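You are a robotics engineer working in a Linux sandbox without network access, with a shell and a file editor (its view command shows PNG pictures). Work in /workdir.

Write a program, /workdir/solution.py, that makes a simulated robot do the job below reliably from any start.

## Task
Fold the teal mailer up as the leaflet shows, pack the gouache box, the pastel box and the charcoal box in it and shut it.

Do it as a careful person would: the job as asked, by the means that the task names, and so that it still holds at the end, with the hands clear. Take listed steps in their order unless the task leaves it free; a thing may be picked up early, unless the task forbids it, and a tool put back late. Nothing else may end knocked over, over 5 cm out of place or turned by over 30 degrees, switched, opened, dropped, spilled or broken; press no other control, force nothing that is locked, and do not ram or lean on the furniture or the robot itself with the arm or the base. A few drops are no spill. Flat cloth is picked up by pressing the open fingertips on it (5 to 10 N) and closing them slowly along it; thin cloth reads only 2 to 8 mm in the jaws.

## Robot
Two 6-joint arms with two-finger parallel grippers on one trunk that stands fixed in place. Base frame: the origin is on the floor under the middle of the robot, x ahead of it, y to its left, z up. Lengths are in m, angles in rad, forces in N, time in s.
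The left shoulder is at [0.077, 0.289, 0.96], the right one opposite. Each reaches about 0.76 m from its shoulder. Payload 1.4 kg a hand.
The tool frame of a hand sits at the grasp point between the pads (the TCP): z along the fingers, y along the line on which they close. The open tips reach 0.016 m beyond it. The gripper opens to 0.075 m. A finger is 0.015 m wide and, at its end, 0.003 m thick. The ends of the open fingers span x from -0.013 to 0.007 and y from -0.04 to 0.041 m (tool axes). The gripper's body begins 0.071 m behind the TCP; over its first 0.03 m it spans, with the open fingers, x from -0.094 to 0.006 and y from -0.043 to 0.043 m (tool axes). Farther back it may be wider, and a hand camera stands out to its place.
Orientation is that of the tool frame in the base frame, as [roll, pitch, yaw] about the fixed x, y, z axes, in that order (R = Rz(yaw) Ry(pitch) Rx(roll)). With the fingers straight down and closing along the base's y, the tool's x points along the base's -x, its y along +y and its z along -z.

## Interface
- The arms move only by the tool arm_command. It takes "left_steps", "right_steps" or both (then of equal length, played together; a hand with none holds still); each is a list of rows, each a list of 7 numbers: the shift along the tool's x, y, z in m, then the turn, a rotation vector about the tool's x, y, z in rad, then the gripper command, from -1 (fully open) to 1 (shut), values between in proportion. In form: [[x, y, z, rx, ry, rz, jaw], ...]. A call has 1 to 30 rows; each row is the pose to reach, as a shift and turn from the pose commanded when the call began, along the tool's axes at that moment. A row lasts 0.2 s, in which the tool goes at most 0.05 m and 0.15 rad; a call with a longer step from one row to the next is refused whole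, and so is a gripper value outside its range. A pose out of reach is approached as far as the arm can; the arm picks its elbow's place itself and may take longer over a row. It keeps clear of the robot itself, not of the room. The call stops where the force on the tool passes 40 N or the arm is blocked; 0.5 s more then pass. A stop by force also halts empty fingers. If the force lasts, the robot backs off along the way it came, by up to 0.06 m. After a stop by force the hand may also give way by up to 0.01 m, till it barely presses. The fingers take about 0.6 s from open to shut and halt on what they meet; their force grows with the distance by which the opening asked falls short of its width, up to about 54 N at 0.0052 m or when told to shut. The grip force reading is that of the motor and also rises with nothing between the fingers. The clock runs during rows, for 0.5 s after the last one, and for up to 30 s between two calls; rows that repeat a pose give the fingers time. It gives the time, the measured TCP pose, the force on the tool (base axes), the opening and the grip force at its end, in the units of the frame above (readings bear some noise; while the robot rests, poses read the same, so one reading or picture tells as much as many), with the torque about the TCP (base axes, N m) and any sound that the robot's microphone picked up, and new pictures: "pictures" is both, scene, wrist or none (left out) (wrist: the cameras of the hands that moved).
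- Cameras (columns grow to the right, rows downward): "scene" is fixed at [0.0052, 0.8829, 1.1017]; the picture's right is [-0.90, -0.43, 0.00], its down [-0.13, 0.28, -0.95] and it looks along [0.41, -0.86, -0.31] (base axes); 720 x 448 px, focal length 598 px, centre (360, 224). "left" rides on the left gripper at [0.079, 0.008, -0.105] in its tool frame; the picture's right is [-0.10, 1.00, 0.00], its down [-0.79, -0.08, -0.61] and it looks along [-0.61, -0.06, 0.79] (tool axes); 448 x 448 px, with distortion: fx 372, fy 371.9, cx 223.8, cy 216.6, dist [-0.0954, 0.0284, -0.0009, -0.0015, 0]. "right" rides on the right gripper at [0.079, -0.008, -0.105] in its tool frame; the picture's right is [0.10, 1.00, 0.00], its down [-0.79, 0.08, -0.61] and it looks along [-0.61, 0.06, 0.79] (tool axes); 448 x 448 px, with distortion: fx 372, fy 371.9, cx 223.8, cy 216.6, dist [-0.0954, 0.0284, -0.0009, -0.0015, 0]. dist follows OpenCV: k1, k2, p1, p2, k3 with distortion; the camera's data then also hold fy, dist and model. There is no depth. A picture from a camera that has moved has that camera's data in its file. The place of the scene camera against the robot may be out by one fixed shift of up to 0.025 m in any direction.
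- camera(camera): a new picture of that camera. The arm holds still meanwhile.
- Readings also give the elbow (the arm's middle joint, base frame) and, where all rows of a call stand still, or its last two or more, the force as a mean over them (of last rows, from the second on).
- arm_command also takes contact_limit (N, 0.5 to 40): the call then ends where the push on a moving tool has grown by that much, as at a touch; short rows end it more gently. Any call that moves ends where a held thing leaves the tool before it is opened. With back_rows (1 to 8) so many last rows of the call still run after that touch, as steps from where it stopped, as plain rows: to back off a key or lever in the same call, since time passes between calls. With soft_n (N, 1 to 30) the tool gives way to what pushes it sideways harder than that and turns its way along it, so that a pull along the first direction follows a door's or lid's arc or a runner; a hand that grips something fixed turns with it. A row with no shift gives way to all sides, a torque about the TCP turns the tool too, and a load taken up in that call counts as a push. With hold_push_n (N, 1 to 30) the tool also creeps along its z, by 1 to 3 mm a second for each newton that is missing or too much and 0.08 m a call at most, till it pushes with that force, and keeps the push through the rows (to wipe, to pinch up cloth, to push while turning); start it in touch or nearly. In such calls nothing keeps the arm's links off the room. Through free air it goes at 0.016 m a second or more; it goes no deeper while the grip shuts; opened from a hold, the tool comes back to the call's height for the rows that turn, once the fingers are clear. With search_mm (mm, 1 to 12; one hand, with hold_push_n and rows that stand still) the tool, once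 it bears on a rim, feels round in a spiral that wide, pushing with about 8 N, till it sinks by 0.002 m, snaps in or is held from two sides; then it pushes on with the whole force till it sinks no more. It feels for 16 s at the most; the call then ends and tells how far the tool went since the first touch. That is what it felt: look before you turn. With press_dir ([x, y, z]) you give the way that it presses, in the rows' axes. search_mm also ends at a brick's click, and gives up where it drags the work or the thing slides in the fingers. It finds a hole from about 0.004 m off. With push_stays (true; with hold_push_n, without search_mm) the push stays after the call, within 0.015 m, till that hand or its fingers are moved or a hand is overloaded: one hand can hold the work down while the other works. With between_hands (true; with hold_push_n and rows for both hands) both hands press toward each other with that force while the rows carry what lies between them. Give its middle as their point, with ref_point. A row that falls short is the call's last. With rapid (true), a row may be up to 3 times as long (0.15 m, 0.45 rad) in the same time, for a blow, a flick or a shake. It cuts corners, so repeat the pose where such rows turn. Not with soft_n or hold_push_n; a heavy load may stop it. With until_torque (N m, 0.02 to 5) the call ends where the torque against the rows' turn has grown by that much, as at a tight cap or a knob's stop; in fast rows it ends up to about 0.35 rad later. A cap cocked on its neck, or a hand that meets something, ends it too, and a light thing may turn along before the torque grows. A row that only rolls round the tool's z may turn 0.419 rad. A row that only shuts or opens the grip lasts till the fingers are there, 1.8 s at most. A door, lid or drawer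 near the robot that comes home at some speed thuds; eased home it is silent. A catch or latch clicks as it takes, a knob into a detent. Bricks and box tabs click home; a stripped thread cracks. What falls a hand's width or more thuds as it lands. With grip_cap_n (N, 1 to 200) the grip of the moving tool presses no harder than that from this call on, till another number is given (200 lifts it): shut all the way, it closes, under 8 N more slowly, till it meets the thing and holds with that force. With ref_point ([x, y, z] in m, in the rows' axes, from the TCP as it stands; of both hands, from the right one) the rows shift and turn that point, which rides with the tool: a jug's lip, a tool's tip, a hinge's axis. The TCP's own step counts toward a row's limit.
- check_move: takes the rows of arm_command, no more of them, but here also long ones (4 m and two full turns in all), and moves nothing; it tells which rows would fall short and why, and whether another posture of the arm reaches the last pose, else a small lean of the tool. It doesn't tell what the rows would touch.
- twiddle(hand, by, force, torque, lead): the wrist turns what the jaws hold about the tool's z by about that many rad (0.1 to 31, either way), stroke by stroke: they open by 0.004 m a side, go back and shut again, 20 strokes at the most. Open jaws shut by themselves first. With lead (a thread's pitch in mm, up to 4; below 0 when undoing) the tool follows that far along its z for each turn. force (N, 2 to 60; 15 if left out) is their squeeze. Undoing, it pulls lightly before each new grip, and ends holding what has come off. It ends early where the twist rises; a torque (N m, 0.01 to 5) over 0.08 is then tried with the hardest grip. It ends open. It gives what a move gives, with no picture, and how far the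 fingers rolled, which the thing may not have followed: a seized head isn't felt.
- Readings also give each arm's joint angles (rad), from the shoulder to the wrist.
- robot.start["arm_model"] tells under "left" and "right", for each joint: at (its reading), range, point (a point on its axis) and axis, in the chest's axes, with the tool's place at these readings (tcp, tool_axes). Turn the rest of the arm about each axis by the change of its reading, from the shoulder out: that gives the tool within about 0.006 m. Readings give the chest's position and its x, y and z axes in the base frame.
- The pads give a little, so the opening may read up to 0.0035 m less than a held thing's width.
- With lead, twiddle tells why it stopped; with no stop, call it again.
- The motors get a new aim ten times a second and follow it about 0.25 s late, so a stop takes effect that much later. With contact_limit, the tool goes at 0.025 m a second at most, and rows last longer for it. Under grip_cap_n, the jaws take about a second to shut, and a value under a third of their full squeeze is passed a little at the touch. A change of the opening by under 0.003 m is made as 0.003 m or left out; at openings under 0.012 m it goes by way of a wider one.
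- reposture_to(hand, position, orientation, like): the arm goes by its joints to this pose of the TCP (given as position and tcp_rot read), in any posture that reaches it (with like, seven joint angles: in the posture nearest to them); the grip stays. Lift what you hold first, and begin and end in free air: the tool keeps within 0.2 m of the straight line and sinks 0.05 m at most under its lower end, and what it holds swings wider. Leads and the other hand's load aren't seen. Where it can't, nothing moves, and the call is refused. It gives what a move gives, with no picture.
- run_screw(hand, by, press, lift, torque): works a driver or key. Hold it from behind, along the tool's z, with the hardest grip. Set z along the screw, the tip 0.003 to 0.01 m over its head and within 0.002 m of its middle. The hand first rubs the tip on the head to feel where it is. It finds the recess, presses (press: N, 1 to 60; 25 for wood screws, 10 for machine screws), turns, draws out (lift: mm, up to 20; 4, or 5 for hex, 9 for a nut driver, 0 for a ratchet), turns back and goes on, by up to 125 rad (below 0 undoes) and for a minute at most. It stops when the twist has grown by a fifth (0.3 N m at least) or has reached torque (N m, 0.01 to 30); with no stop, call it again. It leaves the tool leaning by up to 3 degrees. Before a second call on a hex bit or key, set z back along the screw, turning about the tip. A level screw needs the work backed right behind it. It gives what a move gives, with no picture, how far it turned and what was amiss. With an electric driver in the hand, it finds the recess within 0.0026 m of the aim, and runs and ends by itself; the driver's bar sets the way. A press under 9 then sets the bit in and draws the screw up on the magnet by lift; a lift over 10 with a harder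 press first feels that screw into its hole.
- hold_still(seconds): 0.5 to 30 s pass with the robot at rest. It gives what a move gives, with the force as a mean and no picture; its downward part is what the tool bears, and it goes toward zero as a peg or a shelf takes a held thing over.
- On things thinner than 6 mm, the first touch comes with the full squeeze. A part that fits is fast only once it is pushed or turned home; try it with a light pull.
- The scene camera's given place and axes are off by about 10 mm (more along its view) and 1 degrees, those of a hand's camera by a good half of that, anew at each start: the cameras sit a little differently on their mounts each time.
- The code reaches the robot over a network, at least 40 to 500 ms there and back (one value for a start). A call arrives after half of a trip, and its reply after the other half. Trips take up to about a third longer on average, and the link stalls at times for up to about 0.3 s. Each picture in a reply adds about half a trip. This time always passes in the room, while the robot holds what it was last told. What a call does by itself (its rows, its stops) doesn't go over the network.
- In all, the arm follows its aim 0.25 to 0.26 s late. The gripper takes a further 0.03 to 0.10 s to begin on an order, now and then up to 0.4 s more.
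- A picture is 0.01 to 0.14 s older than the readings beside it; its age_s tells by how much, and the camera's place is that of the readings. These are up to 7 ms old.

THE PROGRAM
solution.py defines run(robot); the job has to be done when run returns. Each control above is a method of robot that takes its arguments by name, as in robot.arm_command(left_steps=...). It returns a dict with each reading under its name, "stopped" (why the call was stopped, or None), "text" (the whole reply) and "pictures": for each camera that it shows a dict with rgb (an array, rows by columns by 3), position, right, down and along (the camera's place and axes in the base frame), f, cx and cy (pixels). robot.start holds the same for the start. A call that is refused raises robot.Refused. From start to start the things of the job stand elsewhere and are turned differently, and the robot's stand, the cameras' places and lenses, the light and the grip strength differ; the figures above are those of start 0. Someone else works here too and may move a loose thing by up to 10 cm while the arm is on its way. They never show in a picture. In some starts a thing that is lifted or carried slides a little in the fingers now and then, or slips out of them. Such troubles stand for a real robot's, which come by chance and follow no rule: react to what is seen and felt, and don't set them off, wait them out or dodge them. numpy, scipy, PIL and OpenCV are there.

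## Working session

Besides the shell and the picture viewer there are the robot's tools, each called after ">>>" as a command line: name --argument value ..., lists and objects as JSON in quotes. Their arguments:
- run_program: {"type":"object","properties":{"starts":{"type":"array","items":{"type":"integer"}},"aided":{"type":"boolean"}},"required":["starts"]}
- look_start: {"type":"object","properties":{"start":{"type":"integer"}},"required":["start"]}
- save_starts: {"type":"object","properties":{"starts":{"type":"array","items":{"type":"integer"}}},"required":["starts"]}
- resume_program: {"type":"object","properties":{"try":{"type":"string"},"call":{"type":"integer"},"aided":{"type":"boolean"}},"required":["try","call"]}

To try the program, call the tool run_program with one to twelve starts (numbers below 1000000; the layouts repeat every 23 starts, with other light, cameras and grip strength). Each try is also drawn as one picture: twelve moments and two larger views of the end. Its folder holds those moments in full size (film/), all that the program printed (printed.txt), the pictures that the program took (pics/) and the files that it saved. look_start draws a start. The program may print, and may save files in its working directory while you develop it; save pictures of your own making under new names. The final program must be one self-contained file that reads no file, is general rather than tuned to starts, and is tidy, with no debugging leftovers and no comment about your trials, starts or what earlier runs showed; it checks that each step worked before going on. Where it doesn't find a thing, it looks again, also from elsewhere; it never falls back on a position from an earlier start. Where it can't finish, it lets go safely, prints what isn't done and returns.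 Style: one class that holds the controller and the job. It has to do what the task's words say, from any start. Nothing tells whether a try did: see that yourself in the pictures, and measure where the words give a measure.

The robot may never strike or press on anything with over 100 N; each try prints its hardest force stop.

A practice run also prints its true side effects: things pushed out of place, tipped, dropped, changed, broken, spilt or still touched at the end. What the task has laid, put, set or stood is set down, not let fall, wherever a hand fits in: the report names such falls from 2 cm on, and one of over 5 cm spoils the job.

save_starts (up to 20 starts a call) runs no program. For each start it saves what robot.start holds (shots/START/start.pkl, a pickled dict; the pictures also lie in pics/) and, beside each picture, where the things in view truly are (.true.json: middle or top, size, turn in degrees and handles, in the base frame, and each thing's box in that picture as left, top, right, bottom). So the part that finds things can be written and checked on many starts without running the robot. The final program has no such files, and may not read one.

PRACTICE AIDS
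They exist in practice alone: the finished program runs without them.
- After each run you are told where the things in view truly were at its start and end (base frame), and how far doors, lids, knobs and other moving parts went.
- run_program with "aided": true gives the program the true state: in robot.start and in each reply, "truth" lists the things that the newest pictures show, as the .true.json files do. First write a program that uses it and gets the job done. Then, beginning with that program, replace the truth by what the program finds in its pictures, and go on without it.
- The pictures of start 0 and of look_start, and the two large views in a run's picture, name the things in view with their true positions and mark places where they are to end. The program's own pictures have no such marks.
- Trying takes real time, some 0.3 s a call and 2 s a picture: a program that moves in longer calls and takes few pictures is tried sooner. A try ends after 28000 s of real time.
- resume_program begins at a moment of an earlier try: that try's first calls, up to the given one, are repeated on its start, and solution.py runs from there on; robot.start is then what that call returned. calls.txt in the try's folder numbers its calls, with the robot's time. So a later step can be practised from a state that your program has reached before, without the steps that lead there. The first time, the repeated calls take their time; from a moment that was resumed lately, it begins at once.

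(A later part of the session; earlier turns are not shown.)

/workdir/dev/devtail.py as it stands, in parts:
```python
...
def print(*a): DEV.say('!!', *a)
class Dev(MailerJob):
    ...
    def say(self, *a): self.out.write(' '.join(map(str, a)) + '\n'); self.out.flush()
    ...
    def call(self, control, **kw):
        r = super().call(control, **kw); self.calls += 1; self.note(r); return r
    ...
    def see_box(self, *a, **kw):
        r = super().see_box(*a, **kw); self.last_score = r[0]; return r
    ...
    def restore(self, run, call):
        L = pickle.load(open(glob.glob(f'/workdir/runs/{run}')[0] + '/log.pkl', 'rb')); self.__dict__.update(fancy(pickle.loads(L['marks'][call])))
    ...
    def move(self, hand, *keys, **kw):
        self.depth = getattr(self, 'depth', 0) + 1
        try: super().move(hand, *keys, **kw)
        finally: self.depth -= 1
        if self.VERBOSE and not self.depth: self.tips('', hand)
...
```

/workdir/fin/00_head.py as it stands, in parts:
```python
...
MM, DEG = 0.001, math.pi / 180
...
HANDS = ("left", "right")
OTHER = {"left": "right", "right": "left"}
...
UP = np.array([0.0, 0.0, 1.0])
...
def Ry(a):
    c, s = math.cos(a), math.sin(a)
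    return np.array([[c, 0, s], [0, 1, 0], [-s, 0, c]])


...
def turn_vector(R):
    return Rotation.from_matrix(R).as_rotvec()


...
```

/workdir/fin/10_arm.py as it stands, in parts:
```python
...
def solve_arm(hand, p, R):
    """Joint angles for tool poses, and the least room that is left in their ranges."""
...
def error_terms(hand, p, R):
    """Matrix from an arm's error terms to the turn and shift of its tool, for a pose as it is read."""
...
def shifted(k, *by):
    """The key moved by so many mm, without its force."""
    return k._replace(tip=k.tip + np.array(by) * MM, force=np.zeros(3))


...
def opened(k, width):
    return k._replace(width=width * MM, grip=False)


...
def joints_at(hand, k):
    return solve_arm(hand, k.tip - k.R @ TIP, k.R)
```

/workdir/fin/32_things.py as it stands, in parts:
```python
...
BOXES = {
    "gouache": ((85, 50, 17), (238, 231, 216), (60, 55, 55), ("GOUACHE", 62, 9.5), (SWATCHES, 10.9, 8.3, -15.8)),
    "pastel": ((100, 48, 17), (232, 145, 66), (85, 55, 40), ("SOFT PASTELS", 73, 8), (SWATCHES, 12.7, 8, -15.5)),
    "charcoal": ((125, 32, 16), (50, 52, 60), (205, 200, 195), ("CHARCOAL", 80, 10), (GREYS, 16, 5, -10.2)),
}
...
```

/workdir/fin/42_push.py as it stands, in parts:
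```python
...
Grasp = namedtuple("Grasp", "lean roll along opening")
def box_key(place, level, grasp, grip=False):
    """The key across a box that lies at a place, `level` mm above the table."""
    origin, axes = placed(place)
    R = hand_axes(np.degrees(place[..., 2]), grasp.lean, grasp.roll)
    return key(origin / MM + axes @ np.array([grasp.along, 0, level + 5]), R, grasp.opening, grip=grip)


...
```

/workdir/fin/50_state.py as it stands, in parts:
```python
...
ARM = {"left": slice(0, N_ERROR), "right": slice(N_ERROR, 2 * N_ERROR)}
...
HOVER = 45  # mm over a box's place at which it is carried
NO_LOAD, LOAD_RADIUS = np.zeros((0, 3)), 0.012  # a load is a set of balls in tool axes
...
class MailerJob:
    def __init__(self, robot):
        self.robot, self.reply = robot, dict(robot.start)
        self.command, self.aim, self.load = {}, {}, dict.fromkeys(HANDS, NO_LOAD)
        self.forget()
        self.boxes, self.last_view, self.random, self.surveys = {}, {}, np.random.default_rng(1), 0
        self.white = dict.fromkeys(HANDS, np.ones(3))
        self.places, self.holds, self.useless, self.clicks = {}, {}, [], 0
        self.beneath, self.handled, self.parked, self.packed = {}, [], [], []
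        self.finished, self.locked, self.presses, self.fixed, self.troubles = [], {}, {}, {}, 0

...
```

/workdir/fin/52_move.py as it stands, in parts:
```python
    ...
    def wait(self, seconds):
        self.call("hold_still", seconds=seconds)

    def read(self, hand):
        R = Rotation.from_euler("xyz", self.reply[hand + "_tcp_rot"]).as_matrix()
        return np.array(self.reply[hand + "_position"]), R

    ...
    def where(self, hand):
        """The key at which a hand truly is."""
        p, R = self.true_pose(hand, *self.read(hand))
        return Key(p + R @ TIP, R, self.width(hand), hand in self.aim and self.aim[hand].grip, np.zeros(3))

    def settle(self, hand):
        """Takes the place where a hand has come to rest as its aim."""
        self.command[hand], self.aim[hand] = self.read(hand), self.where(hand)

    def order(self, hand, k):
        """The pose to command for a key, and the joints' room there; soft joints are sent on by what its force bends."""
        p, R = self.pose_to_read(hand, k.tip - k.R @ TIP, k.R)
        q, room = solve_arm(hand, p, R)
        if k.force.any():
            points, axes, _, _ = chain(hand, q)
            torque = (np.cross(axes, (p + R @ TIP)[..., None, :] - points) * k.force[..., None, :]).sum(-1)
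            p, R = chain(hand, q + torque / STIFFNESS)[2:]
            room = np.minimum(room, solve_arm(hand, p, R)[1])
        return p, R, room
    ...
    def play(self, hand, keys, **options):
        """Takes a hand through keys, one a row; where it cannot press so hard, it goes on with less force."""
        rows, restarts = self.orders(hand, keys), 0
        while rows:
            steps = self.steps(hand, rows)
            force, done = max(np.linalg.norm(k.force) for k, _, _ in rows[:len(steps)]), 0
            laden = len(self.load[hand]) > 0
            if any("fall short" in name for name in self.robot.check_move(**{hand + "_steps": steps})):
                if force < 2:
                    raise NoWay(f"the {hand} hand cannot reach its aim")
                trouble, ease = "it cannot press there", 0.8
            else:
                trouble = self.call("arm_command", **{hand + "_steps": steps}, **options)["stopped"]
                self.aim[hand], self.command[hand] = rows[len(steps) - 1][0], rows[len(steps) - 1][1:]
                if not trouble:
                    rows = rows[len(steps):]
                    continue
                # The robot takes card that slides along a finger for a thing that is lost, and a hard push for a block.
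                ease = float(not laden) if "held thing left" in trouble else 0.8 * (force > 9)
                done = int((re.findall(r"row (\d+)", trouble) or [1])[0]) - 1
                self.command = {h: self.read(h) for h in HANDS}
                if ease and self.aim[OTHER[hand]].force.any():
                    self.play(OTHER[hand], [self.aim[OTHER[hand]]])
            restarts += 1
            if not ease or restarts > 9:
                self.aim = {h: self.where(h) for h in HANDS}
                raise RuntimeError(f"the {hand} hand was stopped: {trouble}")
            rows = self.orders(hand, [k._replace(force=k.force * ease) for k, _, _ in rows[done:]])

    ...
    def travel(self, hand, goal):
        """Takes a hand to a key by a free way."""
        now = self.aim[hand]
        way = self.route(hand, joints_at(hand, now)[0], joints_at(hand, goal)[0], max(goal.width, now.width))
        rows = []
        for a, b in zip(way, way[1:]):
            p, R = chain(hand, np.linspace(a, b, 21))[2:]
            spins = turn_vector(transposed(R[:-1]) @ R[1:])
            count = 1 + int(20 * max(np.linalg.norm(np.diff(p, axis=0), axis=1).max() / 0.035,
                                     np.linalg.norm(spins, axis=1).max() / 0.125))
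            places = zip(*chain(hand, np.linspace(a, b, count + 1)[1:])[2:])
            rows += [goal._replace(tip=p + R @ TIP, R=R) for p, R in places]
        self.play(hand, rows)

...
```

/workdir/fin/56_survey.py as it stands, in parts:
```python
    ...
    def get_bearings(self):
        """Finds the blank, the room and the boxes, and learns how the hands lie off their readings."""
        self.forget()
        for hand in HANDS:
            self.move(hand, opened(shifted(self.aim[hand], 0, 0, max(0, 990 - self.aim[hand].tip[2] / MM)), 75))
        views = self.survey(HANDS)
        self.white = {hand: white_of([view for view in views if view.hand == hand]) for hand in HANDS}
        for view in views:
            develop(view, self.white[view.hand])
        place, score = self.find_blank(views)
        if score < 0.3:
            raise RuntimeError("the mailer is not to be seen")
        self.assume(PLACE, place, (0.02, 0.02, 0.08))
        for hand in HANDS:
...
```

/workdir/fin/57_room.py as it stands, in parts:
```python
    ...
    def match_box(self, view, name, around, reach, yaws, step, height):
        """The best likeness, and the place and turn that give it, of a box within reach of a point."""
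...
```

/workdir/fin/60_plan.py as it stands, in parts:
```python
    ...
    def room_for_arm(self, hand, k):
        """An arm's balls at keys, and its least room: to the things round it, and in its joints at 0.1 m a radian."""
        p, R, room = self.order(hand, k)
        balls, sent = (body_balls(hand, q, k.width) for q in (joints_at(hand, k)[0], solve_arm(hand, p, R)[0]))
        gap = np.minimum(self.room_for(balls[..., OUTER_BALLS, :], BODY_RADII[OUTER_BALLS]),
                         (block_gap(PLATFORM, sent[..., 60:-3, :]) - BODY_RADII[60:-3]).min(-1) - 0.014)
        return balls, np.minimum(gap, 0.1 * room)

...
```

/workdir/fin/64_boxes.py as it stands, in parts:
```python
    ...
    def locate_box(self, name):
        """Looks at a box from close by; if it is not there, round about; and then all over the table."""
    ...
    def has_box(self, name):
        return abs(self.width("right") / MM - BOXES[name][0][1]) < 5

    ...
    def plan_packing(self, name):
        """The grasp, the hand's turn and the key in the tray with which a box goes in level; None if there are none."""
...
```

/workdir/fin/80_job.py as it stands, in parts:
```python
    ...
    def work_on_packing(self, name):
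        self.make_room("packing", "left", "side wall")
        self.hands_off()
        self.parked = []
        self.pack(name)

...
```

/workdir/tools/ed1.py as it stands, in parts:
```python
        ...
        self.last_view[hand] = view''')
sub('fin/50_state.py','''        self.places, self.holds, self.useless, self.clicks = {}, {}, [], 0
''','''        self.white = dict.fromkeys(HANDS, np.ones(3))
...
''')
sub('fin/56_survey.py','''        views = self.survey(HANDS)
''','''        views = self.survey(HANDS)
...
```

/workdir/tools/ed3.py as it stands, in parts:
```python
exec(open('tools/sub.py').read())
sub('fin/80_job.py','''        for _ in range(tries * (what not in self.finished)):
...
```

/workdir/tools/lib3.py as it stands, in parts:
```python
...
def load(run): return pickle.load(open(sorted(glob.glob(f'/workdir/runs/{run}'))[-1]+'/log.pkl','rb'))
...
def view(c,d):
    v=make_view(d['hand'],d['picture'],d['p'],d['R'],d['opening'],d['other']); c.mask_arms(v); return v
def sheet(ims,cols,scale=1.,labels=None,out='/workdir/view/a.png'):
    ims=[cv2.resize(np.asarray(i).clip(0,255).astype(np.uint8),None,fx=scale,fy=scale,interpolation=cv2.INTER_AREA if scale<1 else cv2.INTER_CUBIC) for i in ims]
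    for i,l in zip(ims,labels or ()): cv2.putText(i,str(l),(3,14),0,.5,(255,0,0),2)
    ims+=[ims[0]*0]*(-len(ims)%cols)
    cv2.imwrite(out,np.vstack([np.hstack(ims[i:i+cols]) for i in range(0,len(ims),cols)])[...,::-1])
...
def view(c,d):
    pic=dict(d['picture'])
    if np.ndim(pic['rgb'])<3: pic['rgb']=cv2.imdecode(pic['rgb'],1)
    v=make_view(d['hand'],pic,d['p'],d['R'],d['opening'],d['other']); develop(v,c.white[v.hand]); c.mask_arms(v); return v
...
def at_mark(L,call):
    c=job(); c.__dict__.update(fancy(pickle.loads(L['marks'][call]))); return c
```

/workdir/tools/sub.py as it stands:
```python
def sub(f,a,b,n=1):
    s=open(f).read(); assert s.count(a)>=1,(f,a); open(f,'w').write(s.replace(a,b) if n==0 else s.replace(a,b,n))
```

```bash
cd /workdir && cat > tools/ed4.py <<'E'
exec(open('tools/sub.py').read())
sub('fin/56_survey.py','''            self.move(hand, opened(shifted(self.aim[hand], 0, 0, max(0, 990 - self.aim[hand].tip[2] / MM)), 75))
''','''            k = opened(shifted(self.aim[hand], 0, 0, max(0, 990 - self.aim[hand].tip[2] / MM)), 75)
            leaning = [k._replace(R=k.R @ Ry(lean * DEG)) for lean in (0, 8, 16, 24)]
            self.move(hand, max(leaning, key=lambda k: min(self.order(hand, k)[2], 0.15)))
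''')
E
python3 tools/ed4.py; python3 - <<'E'
exec(open('/workdir/tools/lib3.py').read())
rows=[]
for d in sorted(glob.glob('/workdir/shots/*/start.pkl'),key=lambda d:int(d.split('/')[-2])):
    s=pickle.load(open(d,'rb')); n=int(d.split('/')[-2]); c=MailerJob(SimpleNamespace(start=s))
    for h in HANDS:
        k=c.aim[h]; up=shifted(k,0,0,max(0,990-k.tip[2]/MM)); r=[c.order(h,up._replace(R=up.R@Ry(l*DEG)))[2] for l in (0,8,16,24)]; rows.append((n,h[0],np.round(r,2),c.order(h,k)[2].round(2)))
rows.sort(key=lambda r:max(r[2]))
for r in rows[:3]: print(*r)
print(min(r[3] for r in rows))
L=load('080_start35'); ms=sorted(L['marks']); print([m for m in ms if m>440][:4])
c=at_mark(L,[m for m in ms if m>470][0]); print(c.boxes, c.x[ARM['right']].round(3), c.white)
sheet([view(c,L['views'][i]).rgb for i in (91,92,107,116)],4,.8)
E
```

```text
132 l [-0.07 -0.21 -0.36 -0.62] 0.2
155 l [-0.06 -0.19 -0.33 -0.53] 0.2
109 l [-0.04 -0.16 -0.3  -0.46] 0.1
0.02
[462, 488, 504, 527]
{'pastel': array([ 0.391, -0.388,  4.686]), 'gouache': array([ 0.478, -0.357,  1.806]), 'charcoal': array([ 0.31 , -0.42 ,  2.251])} [ 0.006 -0.009  0.002  0.031 -0.034 -0.039  0.     0.001  0.002  0.007  0.022  0.066  0.     0.003 -0.    -0.009 -0.012  0.003 -0.007  0.001 -0.003  0.004 -0.008  0.006  0.007 -0.001  0.003
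 -0.009 -0.002 -0.001 -0.005 -0.001  0.003] {'left': array([0.329, 0.333, 0.337], dtype=float32), 'right': array([0.249, 0.345, 0.406], dtype=float32)}
```

View /workdir/view/a.png

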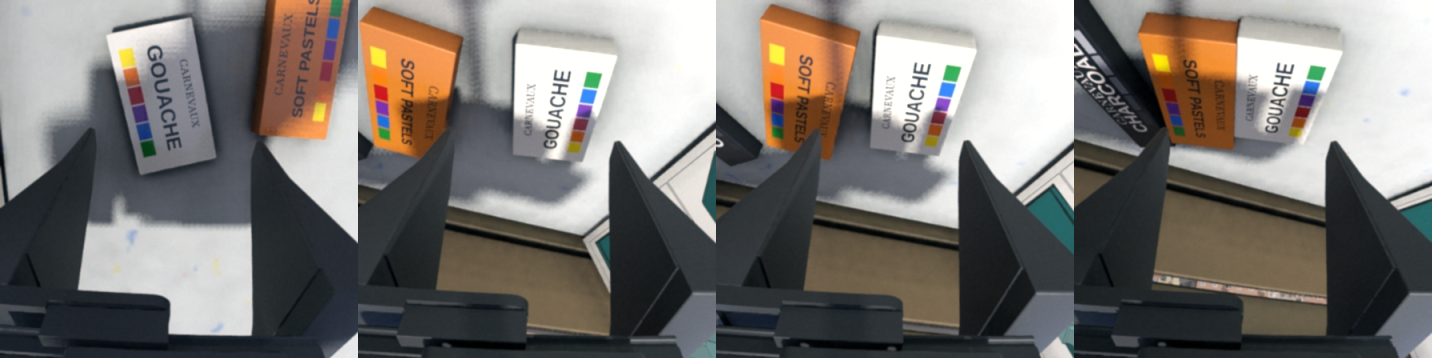

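```bash
cd /workdir && sed -i 's/k.R @ Ry(lean \* DEG)/k.R @ Ry(-lean * DEG)/' fin/56_survey.py && sed -n '/^Grasp/,/^def swept/p' fin/*.py | head -24; python3 - <<'E'
exec(open('/workdir/tools/lib3.py').read())
worst=9
for d in glob.glob('/workdir/shots/*/start.pkl'):
    c=MailerJob(SimpleNamespace(start=pickle.load(open(d,'rb'))))
    for h in HANDS:
        k=c.aim[h]; up=shifted(k,0,0,max(0,990-k.tip[2]/MM)); worst=min(worst,max(c.order(h,up._replace(R=up.R@Ry(-l*DEG)))[2] for l in (0,8,16,24)))
print('worst room',worst)
def zscan(c,v,name,around):
    s,p=c.see_box(v,name,around,.04); out=[]
    for dz in range(-18,19,3):
        sc,pl=c.match_box(v,name,p[:2],.016,[p[2]],MM,(BOXES[name][0][2]+dz)*MM); out.append((sc,dz))
    return max(out)
L=load('080_start35')
for m,ids,name in ((462,(91,92),'gouache'),(488,(95,96),'gouache')):
    c=at_mark(L,m); print(m,[np.round(zscan(c,view(c,L['views'][i]),name,c.boxes[name][:2]),2) for i in ids])
m=sorted(L['marks'])[0]; c=at_mark(L,m); print(c.x[ARM['right']].round(3)); print([np.round(zscan(c,view(c,L['views'][i]),'pastel',c.boxes['pastel'][:2]),2) for i in (32,33)])
k=box_key(np.array([.478,-.357,1.806]),0,Grasp(15,0,0,75))
for m in sorted(L['marks'])[:30:2]:
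    c=at_mark(L,m); F=error_terms('right',k.tip,k.R); print(m,((F@c.x[ARM['right']])[3:]/MM).round(),np.sqrt(np.diag(F@c.P[ARM['right'],ARM['right']]@F.T))[3:].round(4)/MM,end=';')
E
```

```text
Grasp = namedtuple("Grasp", "lean roll along opening")


def box_key(place, level, grasp, grip=False):
    """The key across a box that lies at a place, `level` mm above the table."""
    origin, axes = placed(place)
    R = hand_axes(np.degrees(place[..., 2]), grasp.lean, grasp.roll)
    return key(origin / MM + axes @ np.array([grasp.along, 0, level + 5]), R, grasp.opening, grip=grip)


def box_outline(name):
    """Points round the foot of a box, in its own axes."""
    length, width, _ = BOXES[name][0]
    return np.array([(a * length, b * width, 0) for a in (-0.5, -0.25, 0, 0.25, 0.5) for b in (-0.5, 0.5)]) * MM


def swept(points):
worst room 0.24750742939200301
462 [array([ 0.87, -3.  ]), array([0.87, 0.  ])]
488 [array([ 0.84, -3.  ]), array([0.86, 0.  ])]
[ 0.004 -0.007 -0.004  0.037 -0.032 -0.037  0.     0.001  0.002  0.006  0.018  0.082 -0.001  0.003 -0.001 -0.011 -0.015  0.004 -0.005  0.    -0.003 -0.    -0.007  0.009  0.009  0.     0.004
 -0.009 -0.001  0.    -0.005 -0.001  0.003]
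[array([0.84, 0.  ]), array([0.86, 0.  ])]
72 [-13.   3.  -0.] [2.2 2.2 2.6];79 [-13.   3.  -0.] [2.2 2.2 2.6];106 [-13.   3.  -0.] [2.2 2.2 2.6];125 [-13.   3.  -0.] [2.2 2.2 2.6];151 [-14.   2.  -0.] [2.  2.1 2. ];185 [-14.   3.  -1.] [2. 2. 2.];297 [-14.   3.  -0.] [1.8 1.9 1.6];356 [-14.   4.   0.] [1.8 1.9 1.6];462 [-14.   4.   0.] [1.8 1.8 1.5];504 [-14.   4.  -0.] [1.6 1.7 1.4];545 [-13.   4.   0.] [1.5 1.7 1.4];569 [-13.   3.   0.] [1.5 1.6 1.3];602 [-14.   4.   0.] [1.4 1.6 1.2];
```

```bash
cd /workdir && cat go2; cat >> dev/devtail.py <<'E'
def _has_box(self, name):
    r = MailerJob.has_box(self, name); k = self.where('right')
    if not r: self.say(f'      has_box w{k.width / MM:.1f} g{self.reply["right_grasp_force"]} tip', (k.tip / MM).round(), 'lag', ((self.aim['right'].tip - k.tip) / MM).round(), 'F', self.reply['right_ft_force'])
    return r
Dev.has_box = _has_box
E
./go2 False "c.VERBOSE=True; c.until('g', lambda: 'gouache' in c.packed, lambda: c.work_on_packing('gouache'), 1)" 080_start35:462
```

```text
#!/bin/bash
# ./go2 TRUST "code" RUN:MARK ... : one build for several resumes; picks the mark by the robot's clock
T=$1; C=$2; shift 2; L=""
for p in "$@"; do L="$L('${p%:*}', ${p#*:}),"; echo -n "$p -> "; python3 /workdir/tools/cm.py ${p%:*} ${p#*:}; done
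cat > /workdir/dev/fr.py <<EOT
def exp(c):
    now = c.robot.start['time']
    def when(run, call): return abs(pickle.loads(pickle.load(open(glob.glob(f'/workdir/runs/{run}')[0] + '/log.pkl', 'rb'))['marks'][call])['reply']['time'] - now)
    c.restore(*min([$L], key=lambda p: when(*p))); c.TRUST = $T
    ${C:-c.do()}
EOT
/workdir/mk2 dev/fr.py
080_start35:462 -> 811
```

```bash
cd /workdir && cat > dev/fr.py <<'E'
def exp(c):
    c.restore('080_start35', 462); c.VERBOSE = True
    c.work_on_packing('gouache')
E
./mk2 dev/fr.py
```

```text
(no output)
```

>>> resume_program --try "080_start35" --call 811 --aided true

```text
start 35: the program ran to its end; ended at 901 s after 34 calls; force stops 0; side effects: gouache box is still touched; picture: runs/081_start35/film.png
truly, at the start (base frame, m): teal mailer middle [0.457, 0.079, 0.741], turned -69.0 degrees; gouache box middle [0.492, -0.36, 0.748], turned 104.0 degrees; teal mailer inside top [0.461, 0.08, 0.743], turned -69.0 degrees; pastel box middle [0.406, -0.39, 0.748], turned -91.0 degrees; charcoal box middle [0.354, -0.203, 0.748], turned 179.0 degrees; teal mailer front wall middle [0.371, 0.046, 0.741], turned to 0.0 degrees (shut 90.0, open 0.0); teal mailer left front ear middle [0.329, 0.16, 0.741], turned to -0.0 degrees (shut 90.0, open 0.0); teal mailer right front ear middle [0.415, -0.067, 0.741], turned to -0.0 degrees (shut 90.0, open 0.0); teal mailer left outer wall middle [0.41, 0.202, 0.741], turned to -0.0 degrees (shut 90.0, open 0.0); teal mailer left wall top middle [0.397, 0.237, 0.741], turned to 0.0 degrees (shut 90.0, open 0.0); teal mailer right outer wall middle [0.504, -0.044, 0.741], turned to -0.0 degrees (shut 90.0, open 0.0); teal mailer left inner wall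 middle [0.384, 0.271, 0.741], turned to 0.0 degrees (shut 90.0, open 0.0); teal mailer right wall top middle [0.517, -0.079, 0.741], turned to 0.0 degrees (shut 90.0, open 0.0); teal mailer back wall middle [0.544, 0.112, 0.741], turned to -0.0 degrees (shut 90.0, open 0.0); teal mailer left back ear middle [0.499, 0.225, 0.741], turned to 0.0 degrees (shut 90.0, open 0.0); teal mailer right inner wall middle [0.53, -0.113, 0.741], turned to 0.0 degrees (shut 90.0, open 0.0)
truly, at the end (base frame, m): teal mailer middle [0.449, 0.004, 0.741], turned -90.0 degrees; gouache box middle [0.485, -0.362, 0.748], turned 102.0 degrees; teal mailer inside top [0.453, 0.004, 0.743], turned -90.0 degrees; pastel box middle [0.406, -0.39, 0.748], turned -91.0 degrees; charcoal box middle [0.319, -0.424, 0.748], turned 130.0 degrees; leaflet middle [0.694, -0.328, 0.873], turned -90.0 degrees; teal mailer right lid wing middle [0.526, -0.108, 0.863], turned to 0.1 degrees (shut 90.0, open 0.0); teal mailer right outer wall middle [0.449, -0.094, 0.775], turned to 89.6 degrees (shut 90.0, open 0.0); teal mailer right back ear middle [0.482, -0.091, 0.774], turned to 89.5 degrees (shut 90.0, open 0.0); teal mailer right wall top middle [0.449, -0.091, 0.808], turned to 92.5 degrees (shut 90.0, open 0.0); teal mailer right inner wall middle [0.449, -0.087, 0.775], turned to 86.9 degrees (shut 90.0, open 0.0); teal mailer right front ear middle [0.415, -0.091, 0.774], turned to 89.5 degrees (shut 90.0, open 0.0); violet segment middle [0.309, 0.479, 0.752], turned -101.0 degrees; green segment middle [0.379, 0.479, 0.752], turned 94.0 degrees; teal mailer left wall top middle [0.45, 0.099, 0.808], turned to 93.9 degrees (shut 90.0, open 0.0); teal mailer left front ear middle [0.416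, 0.099, 0.774], turned to 89.5 degrees (shut 90.0, open 0.0)
truly, parts that move: teal mailer front wall turns from 90 (shut) to 0 (open) degrees: 0 at the start, -0.1 to 147.2 on the way, 89.1 at the end; teal mailer left front ear turns from 90 (shut) to 0 (open) degrees: -0 at the start, -25.9 to 152.4 on the way, 89.5 at the end; teal mailer right front ear turns from 90 (shut) to 0 (open) degrees: -0 at the start, -25.9 to 152.6 on the way, 89.5 at the end; teal mailer left outer wall turns from 90 (shut) to 0 (open) degrees: -0 at the start, -0 to 90.4 on the way, 89.6 at the end; teal mailer left wall top turns from 90 (shut) to 0 (open) degrees: 0 at the start, -0.2 to 98.4 on the way, 93.9 at the end; teal mailer right outer wall turns from 90 (shut) to 0 (open) degrees: -0 at the start, -0 to 90.4 on the way, 89.6 at the end; teal mailer left inner wall turns from 90 (shut) to 0 (open) degrees: 0 at the start, -0.1 to 109.2 on the way, 85.5 at the end; teal mailer right wall top turns from 90 (shut) to 0 (open) degrees: 0 at the start, 0 to 99.4 on the way, 92.5 at the end
```

```bash
cd /workdir && d=$(ls -d runs/*_start35 | tail -1); echo $d; grep -v "^ *File\|^    [a-z^]" $d/log.txt | cut -c1-170 | tail -16
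```

```text
runs/081_start35
   gouache #2 s0.86 err -0,4,-0
  move_box gouache
   gouache #3 s0.87 err -1,3,-0
       #479 r:372,31,29 lag -9,10,-2 w74.4 | 1,-0,-0 t0 [89.1 89.0]
       #481 r:372,32,18 lag -9,10,-13 w74.4 | 1,-0,-0 t0 [89.1 89.0]
       #483 r:371,43,16 lag -9,-1,-11 w0.0 | 1,-0,-0 t0 [89.1 89.0]
      has_box w0.0 g21.3 tip [ 479. -366.  756.] lag [ -1.   9. -11.] F [-1.6, 0.4, 4.5]
line 2637, in exp
    ~~~~~~~~~~~~~~~~~^^^^^^^^^^^
    ~~~~~~~~~^^^^^^
    ~~~~~~~~~~~~~^^^^^^^^^^^^^^^^^^^^^^^^^^^^^^^^
                                                                                                                              ~~~~~^^^^^^^^^^^^^^^^
RuntimeError: the gouache box is not in the fingers

END F=89 B=89 L=-17 T=10 lo=90 lt=94 li=86 lfe=90 lbe=90 lw=-0 ro=90 rt=92 ri=87 rfe=90 rbe=90 rw=0
calls 484 robot time 900.3 real 19 done: ['left side wall']
```

```bash
cd /workdir && cat > dev/fr.py <<'E'
def exp(c):
    c.restore('080_start35', 462)
    def rep(tag):
        k = c.where('right'); dq = solve_arm('right', *c.command['right'])[0] - solve_arm('right', *c.read('right'))[0]
        c.say(tag, 'miss', ((T.tip - k.tip) / MM).round(), 'cmd', ((c.aim['right'].tip - k.tip) / MM).round(), 'dq', (dq * 1000).round(), 'F', c.reply['right_ft_force'])
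    c.locate_box('gouache'); grasp, flip, goal = c.plan_packing('gouache'); c.say(grasp, flip)
    k = box_key(c.boxes['gouache'] + flip * UP, 0, grasp); c.say(joints_at('right', k), c.room_for_arm('right', k)[1])
    above = shifted(k, 0, 0, HOVER); T = shifted(above, *(25 * above.R[:, 0] + 15 * UP)); c.travel('right', T); rep('back')
    T = shifted(k, 0, 0, 22); c.move('right', T); rep('22'); c.wait(2); rep('wait')
    for _ in range(2):
        c.move('right', T._replace(tip=c.aim['right'].tip + T.tip - c.where('right').tip), speed=.05); rep('corr')
    off = c.aim['right'].tip - T.tip
    T = k; c.move('right', k._replace(tip=k.tip + off), speed=.05); rep('down')
    T = shifted(k, 0, 0, 60); c.move('right', T); rep('up')
    for d in ((0, 40, 0), (0, 0, 0), (-40, 0, 0), (0, 0, 0)):
        T = shifted(k, *(np.array(d) + (0, 0, 60))); c.move('right', T); rep(d)
E
./mk2 dev/fr.py
```

```text
(no output)
```

>>> resume_program --try "080_start35" --call 811

```text
start 35: the program ran to its end; ended at 885 s after 26 calls; force stops 0; side effects: none; picture: runs/082_start35/film.png
truly, at the start (base frame, m): teal mailer middle [0.457, 0.079, 0.741], turned -69.0 degrees; gouache box middle [0.492, -0.36, 0.748], turned 104.0 degrees; teal mailer inside top [0.461, 0.08, 0.743], turned -69.0 degrees; pastel box middle [0.406, -0.39, 0.748], turned -91.0 degrees; charcoal box middle [0.354, -0.203, 0.748], turned 179.0 degrees; teal mailer front wall middle [0.371, 0.046, 0.741], turned to 0.0 degrees (shut 90.0, open 0.0); teal mailer left front ear middle [0.329, 0.16, 0.741], turned to -0.0 degrees (shut 90.0, open 0.0); teal mailer right front ear middle [0.415, -0.067, 0.741], turned to -0.0 degrees (shut 90.0, open 0.0); teal mailer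 left outer wall middle [0.41, 0.202, 0.741], turned to -0.0 degrees (shut 90.0, open 0.0); teal mailer left wall top middle [0.397, 0.237, 0.741], turned to 0.0 degrees (shut 90.0, open 0.0); teal mailer right outer wall middle [0.504, -0.044, 0.741], turned to -0.0 degrees (shut 90.0, open 0.0); teal mailer left inner wall middle [0.384, 0.271, 0.741], turned to 0.0 degrees (shut 90.0, open 0.0); teal mailer right wall top middle [0.517, -0.079, 0.741], turned to 0.0 degrees (shut 90.0, open 0.0); teal mailer back wall middle [0.544, 0.112, 0.741], turned to -0.0 degrees (shut 90.0, open 0.0); teal mailer left back ear middle [0.499, 0.225, 0.741], turned to 0.0 degrees (shut 90.0, open 0.0); teal mailer right inner wall middle [0.53, -0.113, 0.741], turned to 0.0 degrees (shut 90.0, open 0.0)
truly, at the end (base frame, m): teal mailer middle [0.498, -0.219, 0.741], turned -73.0 degrees; gouache box middle [0.494, -0.37, 0.748], turned 107.0 degrees; pastel box middle [0.406, -0.39, 0.748], turned -91.0 degrees; charcoal box middle [0.319, -0.424, 0.748], turned 130.0 degrees; teal mailer right front ear middle [0.495, -0.319, 0.774], turned to 89.5 degrees (shut 90.0, open 0.0); teal mailer right wall top middle [0.526, -0.31, 0.808], turned to 91.2 degrees (shut 90.0, open 0.0); teal mailer right outer wall middle [0.527, -0.313, 0.775], turned to 89.6 degrees (shut 90.0, open 0.0); teal mailer right inner wall middle [0.525, -0.306, 0.775], turned to 88.2 degrees (shut 90.0, open 0.0); teal mailer right back ear middle [0.558, -0.3, 0.774], turned to 89.5 degrees (shut 90.0, open 0.0); teal mailer right lid wing middle [0.605, -0.302, 0.864], turned to 0.1 degrees (shut 90.0, open 0.0); teal mailer front wall middle [0.441, -0.237, 0.775], turned to 89.3 degrees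 (shut 90.0, open 0.0); teal mailer back wall middle [0.554, -0.201, 0.775], turned to 89.1 degrees (shut 90.0, open 0.0); leaflet middle [0.694, -0.328, 0.873], turned -90.0 degrees; teal mailer lid middle [0.572, -0.195, 0.863], turned to -16.8 degrees (shut 90.0, open 0.0); teal mailer left front ear middle [0.438, -0.138, 0.774], turned to 89.5 degrees (shut 90.0, open 0.0); teal mailer tuck flap middle [0.592, -0.189, 0.948], turned to 10.4 degrees (shut 90.0, open 0.0)
truly, parts that move: teal mailer front wall turns from 90 (shut) to 0 (open) degrees: 0 at the start, 0 to 89.3 on the way, 89.3 at the end; teal mailer left front ear turns from 90 (shut) to 0 (open) degrees: -0 at the start, -0 to 89.5 on the way, 89.5 at the end; teal mailer right front ear turns from 90 (shut) to 0 (open) degrees: -0 at the start, -0 to 89.9 on the way, 89.5 at the end; teal mailer left outer wall turns from 90 (shut) to 0 (open) degrees: -0 at the start, -0 to 89.6 on the way, 89.6 at the end; teal mailer left wall top turns from 90 (shut) to 0 (open) degrees: 0 at the start, 0 to 93.9 on the way, 93.7 at the end; teal mailer right outer wall turns from 90 (shut) to 0 (open) degrees: -0 at the start, -0 to 90.3 on the way, 89.6 at the end; teal mailer left inner wall turns from 90 (shut) to 0 (open) degrees: 0 at the start, 0 to 85.4 on the way, 85.4 at the end; teal mailer right wall top turns from 90 (shut) to 0 (open) degrees: 0 at the start, 0 to 93.6 on the way, 91.2 at the end
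```

```bash
cd /workdir && d=$(ls -d runs/*_start35 | tail -1); echo $d; cut -c1-170 $d/log.txt | tail -16
```

```text
runs/082_start35
   gouache #0 s0.70 
Grasp(lean=15, roll=0, along=0, opening=75) 3.141592653589793
(array([-0.163,  0.787,  0.04 , -0.942, -0.235, -1.106]), np.float64(0.9073754835268025)) 0.007403469176033026
back miss [10.  8.  3.] cmd [10.  8.  3.] dq [  2. -15.  11. -42.  45.   4.] F [3.2, -0.8, -1.2]
22 miss [13.  8. -0.] cmd [13.  8. -0.] dq [  2.   4.  -7. -36.  50.   5.] F [-2.1, 0.6, 0.5]
wait miss [13.  8. -0.] cmd [13.  8. -0.] dq [  2.   4.  -6. -38.  50.   7.] F [-1.8, 0.4, 0.9]
corr miss [-2.  1.  0.] cmd [11.  9. -0.] dq [  4.   3.  -5. -30.  48.   1.] F [-4.6, 0.5, 0.9]
corr miss [0. 0. 1.] cmd [11.  9.  1.] dq [  5.  -4.   1. -35.  48.   2.] F [1.8, -0.8, -1.0]
down miss [ 0.  1. -2.] cmd [11. 10. -2.] dq [  6.   6.  -4. -35.  49.   2.] F [0.1, -0.2, 1.6]
up miss [11.  6.  3.] cmd [11.  6.  3.] dq [ -4.  -8.   1. -37.  51.  12.] F [-2.7, 0.1, -2.6]
(0, 40, 0) miss [9. 6. 4.] cmd [9. 6. 4.] dq [ -4. -15.   7. -36.  47.  10.] F [8.1, -1.1, -1.4]
(0, 0, 0) miss [12.  7.  1.] cmd [12.  7.  1.] dq [ -3.  -2.  -1. -39.  53.  12.] F [-0.6, 0.6, -0.2]
(-40, 0, 0) miss [10.  6.  1.] cmd [10.  6.  1.] dq [ -5.  -7.   8. -43.  54.  12.] F [5.4, 0.8, -1.0]
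(0, 0, 0) miss [10.  7. -1.] cmd [10.  7. -1.] dq [ -1.   3.  -1. -35.  51.   8.] F [2.6, -1.3, 0.6]
END F=89 B=88 L=-17 T=10 lo=90 lt=94 li=85 lfe=90 lbe=90 lw=-0 ro=90 rt=94 ri=87 rfe=90 rbe=90 rw=0
calls 476 robot time 885.0 real 9 done: ['left side wall']
```

```bash
cd /workdir; grep -n "stop\|^  [a-z]" runs/080_start35/log.txt | sed -n '/take_hold right back/,/move_box gouache/p' | cut -c1-100 | head -20; python3 - <<'E'
exec(open('/workdir/tools/lib3.py').read())
for d in sorted(glob.glob('/workdir/runs/080_start*'))+sorted(glob.glob('/workdir/runs/076_start*')):
    L=load(d.split('/')[-1]); s=''
    for m in sorted(L['marks']):
        c=at_mark(L,m)
        for h in HANDS:
            if h not in c.holds and not c.aim[h].force.any():
                e=np.linalg.norm(c.command[h][0]-c.read(h)[0])/MM; a=np.linalg.norm(turn_vector(c.command[h][1].T@c.read(h)[1]))
                if e>6.5 or a>.025: s+=f' {m}{h[0]}:{e:.0f}/{a*1000:.0f}'
    print(d[-11:].replace('start',''),s[:150])
E
```

```text
58:  take_hold right back ear
59:  lean_lid 
62:  fold_side right
63:   stop 378 row 2 (right hand): the held thing left the tool
66:  press_side right
67:   stop 392 row 7 (right hand): the arm was blocked
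68:   stop 393 row 3 (right hand): the arm was blocked
71:  take_hold left side wall
72:  carry right 12
74:  take_hold left side wall
75:  fold_side left
78:  press_side left
83:  move_box gouache
080_35  400r:10/53 488r:10/59 504r:7/62 527r:11/71 545r:7/64 562r:7/62 569r:12/59 585r:8/63 602r:6/66 621r:10/64
080_36  434r:15/63
080_37  554r:6/64
080_38 
080_39  378r:14/71 465r:11/75 483r:12/66 502r:14/69 549r:8/64 566r:9/64
080_40 
080_42 
080_44 
080_45  387r:16/65 474r:7/61 491r:5/56 509r:12/56 527r:15/62 542r:13/62
080_56 
076_23  384r:10/58
076_24  415r:14/70
076_26  403r:8/41
076_27  413r:6/61
076_28  428r:5/53
076_30  404r:5/37 495r:8/44
076_32  416r:11/54 503r:9/58 523r:12/60 545r:8/59 564r:8/61 582r:11/60 630r:10/58 647r:5/61
076_33 
076_34  394r:7/55 482r:10/55 499r:8/58 523r:5/57 543r:9/59 564r:8/57 611r:8/55 628r:8/59
076_35 
```

```bash
cd /workdir && grep -rhoI "[a-z0-9 ()]*: the arm was blocked.*" runs/*/log.txt runs/*/printed.txt 2>/dev/null | sed 's/.*: the arm was blocked/blocked/' | cut -c1-230 | sort | uniq -c | sort -rn | head -8; grep -rhoI "the force on.*" runs/*/log.txt runs/*/printed.txt 2>/dev/null | sed 's/[0-9.]\+/N/g' | cut -c1-230 | sort | uniq -c | sort -rn | head -5; sed -n '/^def on_side/,/^$/p' fin/40_keys.py; python3 - <<'E'
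exec(open('/workdir/tools/lib3.py').read())
for r,m in (('080_start35',400),('080_start39',378),('076_start26',403)):
    L=load(r); c=at_mark(L,m); h='right'; (p,R),(p2,R2)=c.command[h],c.read(h)
    print(r,((p-p2)/MM).round(),'tool',((p-p2)@R/MM).round(),turn_vector(R2.T@R).round(3))
E
```

```text
     68 blocked
     16 blocked; the comma
     10 blocked; the commanded pose is now the measured one
      2 blocked (hand on 
      1 blocked; the commanded pose is now the measured one time: 651.5
      1 blocked; the commanded pose is now the measured one time: 648.5
      1 blocked; the commanded pose is now the measured one time: 645.6
      1 blocked; the commanded pose is now the measured one time: 642.8
     25 the force on the tool passed its limit at N N (the readings are from after the stop); the commanded pose is now the measured one
     17 the force on the tool passed its limit at N N (the readings are from a
     11 the force on the tool changed by as much as was asked; the commanded pose now lies on the row's line, as far along as the tool got []
      8 the force on the tool passed its limit at N N (the readings are from after the stop); the commanded pose is now the measured one []
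      8 the force on the tool passed its limit at N N (the readings are from 
def on_side(z, newtons=0):
    """The flat of the fingers across the top of the side wall."""
    return key((82, -4, z), hand_axes(90, 26, 55), force=-newtons * UP)

080_start35 [ 1. -0. 10.] tool [-3. -2. -9.] [ 0.019 -0.048 -0.014]
080_start39 [ 3.  5. 13.] tool [-13.   1.  -4.] [-0.013 -0.069 -0.007]
076_start26 [1. 2. 7.] tool [-4. -0. -6.] [-0.008 -0.04  -0.006]
```

```bash
cd /workdir && cat > tools/ed5.py <<'E'
exec(open('tools/sub.py').read())
sub('fin/52_move.py','''        self.command[hand], self.aim[hand] = self.read(hand), self.where(hand)
''','''        self.command[hand], self.aim[hand] = self.read(hand), self.where(hand)
        self.adrift.add(hand)

    def anchor(self, hand):
        """After a stop the pose that the robot commands is known only roughly; this sets it anew, in free air."""
        p, R = self.command[hand]
        with suppress(NoWay):
            self.call("reposture_to", hand=hand, position=p.tolist(), like=list(self.reply[hand + "_joint angles"]),
                      orientation=Rotation.from_matrix(R).as_euler("xyz").tolist())
            self.adrift.discard(hand)
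''')
sub('fin/52_move.py','''                self.command = {h: self.read(h) for h in HANDS}
''','''                self.command, self.adrift = {h: self.read(h) for h in HANDS}, set(HANDS)
''')
sub('fin/52_move.py','''        now = self.aim[hand]
        way =''','''        if hand in self.adrift:
            self.anchor(hand)
        now = self.aim[hand]
        way =''')
sub('fin/50_state.py','''        self.command, self.aim, self.load = {}, {}, dict.fromkeys(HANDS, NO_LOAD)''','''        self.command, self.aim, self.adrift, self.load = {}, {}, set(), dict.fromkeys(HANDS, NO_LOAD)''')
E
python3 tools/ed5.py; cat >> dev/devtail.py <<'E'
def _anchor(self, hand):
    def off(): return f'{np.linalg.norm(self.command[hand][0] - self.read(hand)[0]) / MM:.0f}/{1000 * np.linalg.norm(turn_vector(self.command[hand][1].T @ self.read(hand)[1])):.0f}'
    a, t, o = off(), self.reply['time'], self.read(OTHER[hand])[0]; MailerJob.anchor(self, hand)
    self.say(f'      anchor {hand[0]} {a} -> {off()} {self.reply["time"] - t:.1f}s other {np.linalg.norm(o - self.read(OTHER[hand])[0]) / MM:.0f}', 'REFUSED' * (hand in self.adrift))
Dev.anchor = _anchor
E
./go2 False "c.adrift=set(HANDS); c.do()" 080_start35:462
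```

```text
080_start35:462 -> 811
```

>>> resume_program --try "080_start35" --call 811

```text
start 35: the program ran to its end; ended at 1222 s after 329 calls; force stops 0; side effects: none; picture: runs/083_start35/film.png
truly, at the start (base frame, m): teal mailer middle [0.457, 0.079, 0.741], turned -69.0 degrees; gouache box middle [0.492, -0.36, 0.748], turned 104.0 degrees; teal mailer inside top [0.461, 0.08, 0.743], turned -69.0 degrees; pastel box middle [0.406, -0.39, 0.748], turned -91.0 degrees; charcoal box middle [0.354, -0.203, 0.748], turned 179.0 degrees; teal mailer front wall middle [0.371, 0.046, 0.741], turned to 0.0 degrees (shut 90.0, open 0.0); teal mailer left front ear middle [0.329, 0.16, 0.741], turned to -0.0 degrees (shut 90.0, open 0.0); teal mailer right front ear middle [0.415, -0.067, 0.741], turned to -0.0 degrees (shut 90.0, open 0.0); teal mailer left outer wall middle [0.41, 0.202, 0.741], turned to -0.0 degrees (shut 90.0, open 0.0); teal mailer left wall top middle [0.397, 0.237, 0.741], turned to 0.0 degrees (shut 90.0, open 0.0); teal mailer right outer wall middle [0.504, -0.044, 0.741], turned to -0.0 degrees (shut 90.0, open 0.0); teal mailer left inner wall middle [0.384, 0.271, 0.741], turned to 0.0 degrees (shut 90.0, open 0.0); teal mailer right wall top middle [0.517, -0.079, 0.741], turned to 0.0 degrees (shut 90.0, open 0.0); teal mailer back wall middle [0.544, 0.112, 0.741], turned to -0.0 degrees (shut 90.0, open 0.0); teal mailer left back ear middle [0.499, 0.225, 0.741], turned to 0.0 degrees (shut 90.0, open 0.0); teal mailer right inner wall middle [0.53, -0.113, 0.741], turned to 0.0 degrees (shut 90.0, open 0.0)
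truly, at the end (base frame, m): charcoal box middle [0.422, 0.02, 0.785], turned -103.0 degrees; violet segment middle [0.309, 0.479, 0.752], turned -101.0 degrees; teal mailer left wall top middle [0.441, 0.116, 0.808], turned to 93.2 degrees (shut 90.0, open 0.0); teal mailer right wall top middle [0.402, -0.07, 0.808], turned to 91.9 degrees (shut 90.0, open 0.0); green segment middle [0.379, 0.479, 0.752], turned 94.0 degrees; teal mailer left outer wall middle [0.442, 0.119, 0.775], turned to 89.6 degrees (shut 90.0, open 0.0); teal mailer left inner wall middle [0.44, 0.112, 0.775], turned to 86.2 degrees (shut 90.0, open 0.0); teal mailer right outer wall middle [0.401, -0.074, 0.775], turned to 89.6 degrees (shut 90.0, open 0.0); teal mailer right inner wall middle [0.402, -0.067, 0.775], turned to 87.5 degrees (shut 90.0, open 0.0); teal mailer right lid wing middle [0.404, -0.061, 0.781], turned to 92.8 degrees (shut 90.0, open 0.0); teal mailer front wall middle [0.363, 0.035, 0.775], turned to 89.3 degrees (shut 90.0, open 0.0); teal mailer tuck flap middle [0.366, 0.034, 0.774], turned to 88.4 degrees (shut 90.0, open 0.0); teal mailer lid middle [0.422, 0.023, 0.806], turned to 91.2 degrees (shut 90.0, open 0.0); orange triangle middle [0.485, 0.481, 0.752], turned 0.0 degrees; red segment middle [0.379, 0.567, 0.752], turned 93.0 degrees; violet triangle middle [0.485, 0.556, 0.752], turned 0.0 degrees
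truly, parts that move: teal mailer front wall turns from 90 (shut) to 0 (open) degrees: 0 at the start, 0 to 91.1 on the way, 89.3 at the end; teal mailer left front ear turns from 90 (shut) to 0 (open) degrees: -0 at the start, -0 to 89.5 on the way, 89.5 at the end; teal mailer right front ear turns from 90 (shut) to 0 (open) degrees: -0 at the start, -0 to 89.9 on the way, 89.5 at the end; teal mailer left outer wall turns from 90 (shut) to 0 (open) degrees: -0 at the start, -0 to 89.6 on the way, 89.6 at the end; teal mailer left wall top turns from 90 (shut) to 0 (open) degrees: 0 at the start, 0 to 93.9 on the way, 93.2 at the end; teal mailer right outer wall turns from 90 (shut) to 0 (open) degrees: -0 at the start, -0 to 90.3 on the way, 89.6 at the end; teal mailer left inner wall turns from 90 (shut) to 0 (open) degrees: 0 at the start, 0 to 86.2 on the way, 86.2 at the end; teal mailer right wall top turns from 90 (shut) to 0 (open) degrees: 0 at the start, 0 to 93.6 on the way, 91.9 at the end
```

```bash
cd /workdir && d=$(ls -d runs/*_start35 | tail -1); echo $d; grep "anchor\|!!\|calls\|stop\|has_box" $d/log.txt | cut -c1-170 | tail -16; tail -3 $d/log.txt | cut -c1-150
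```

```text
runs/083_start35
      anchor l 2/12 -> 2/12 0.9s other 0 
      anchor r 17/69 -> 2/5 1.5s other 1 
calls 654 robot time 1221.6 real 228 done: ['lid']
   look 9 r5 m0.70 c0.94 @412,25,-102 err -31,19,-13 L=-17?(100) T=10?(85) lt=94?(89) li=85?(90) lw=-0?(92) rw=0?(93) BAD
END F=89 B=88 L=-17 T=10 lo=90 lt=94 li=85 lfe=90 lbe=90 lw=-0 ro=90 rt=94 ri=87 rfe=90 rbe=90 rw=0
calls 654 robot time 1221.6 real 228 done: ['lid']
```

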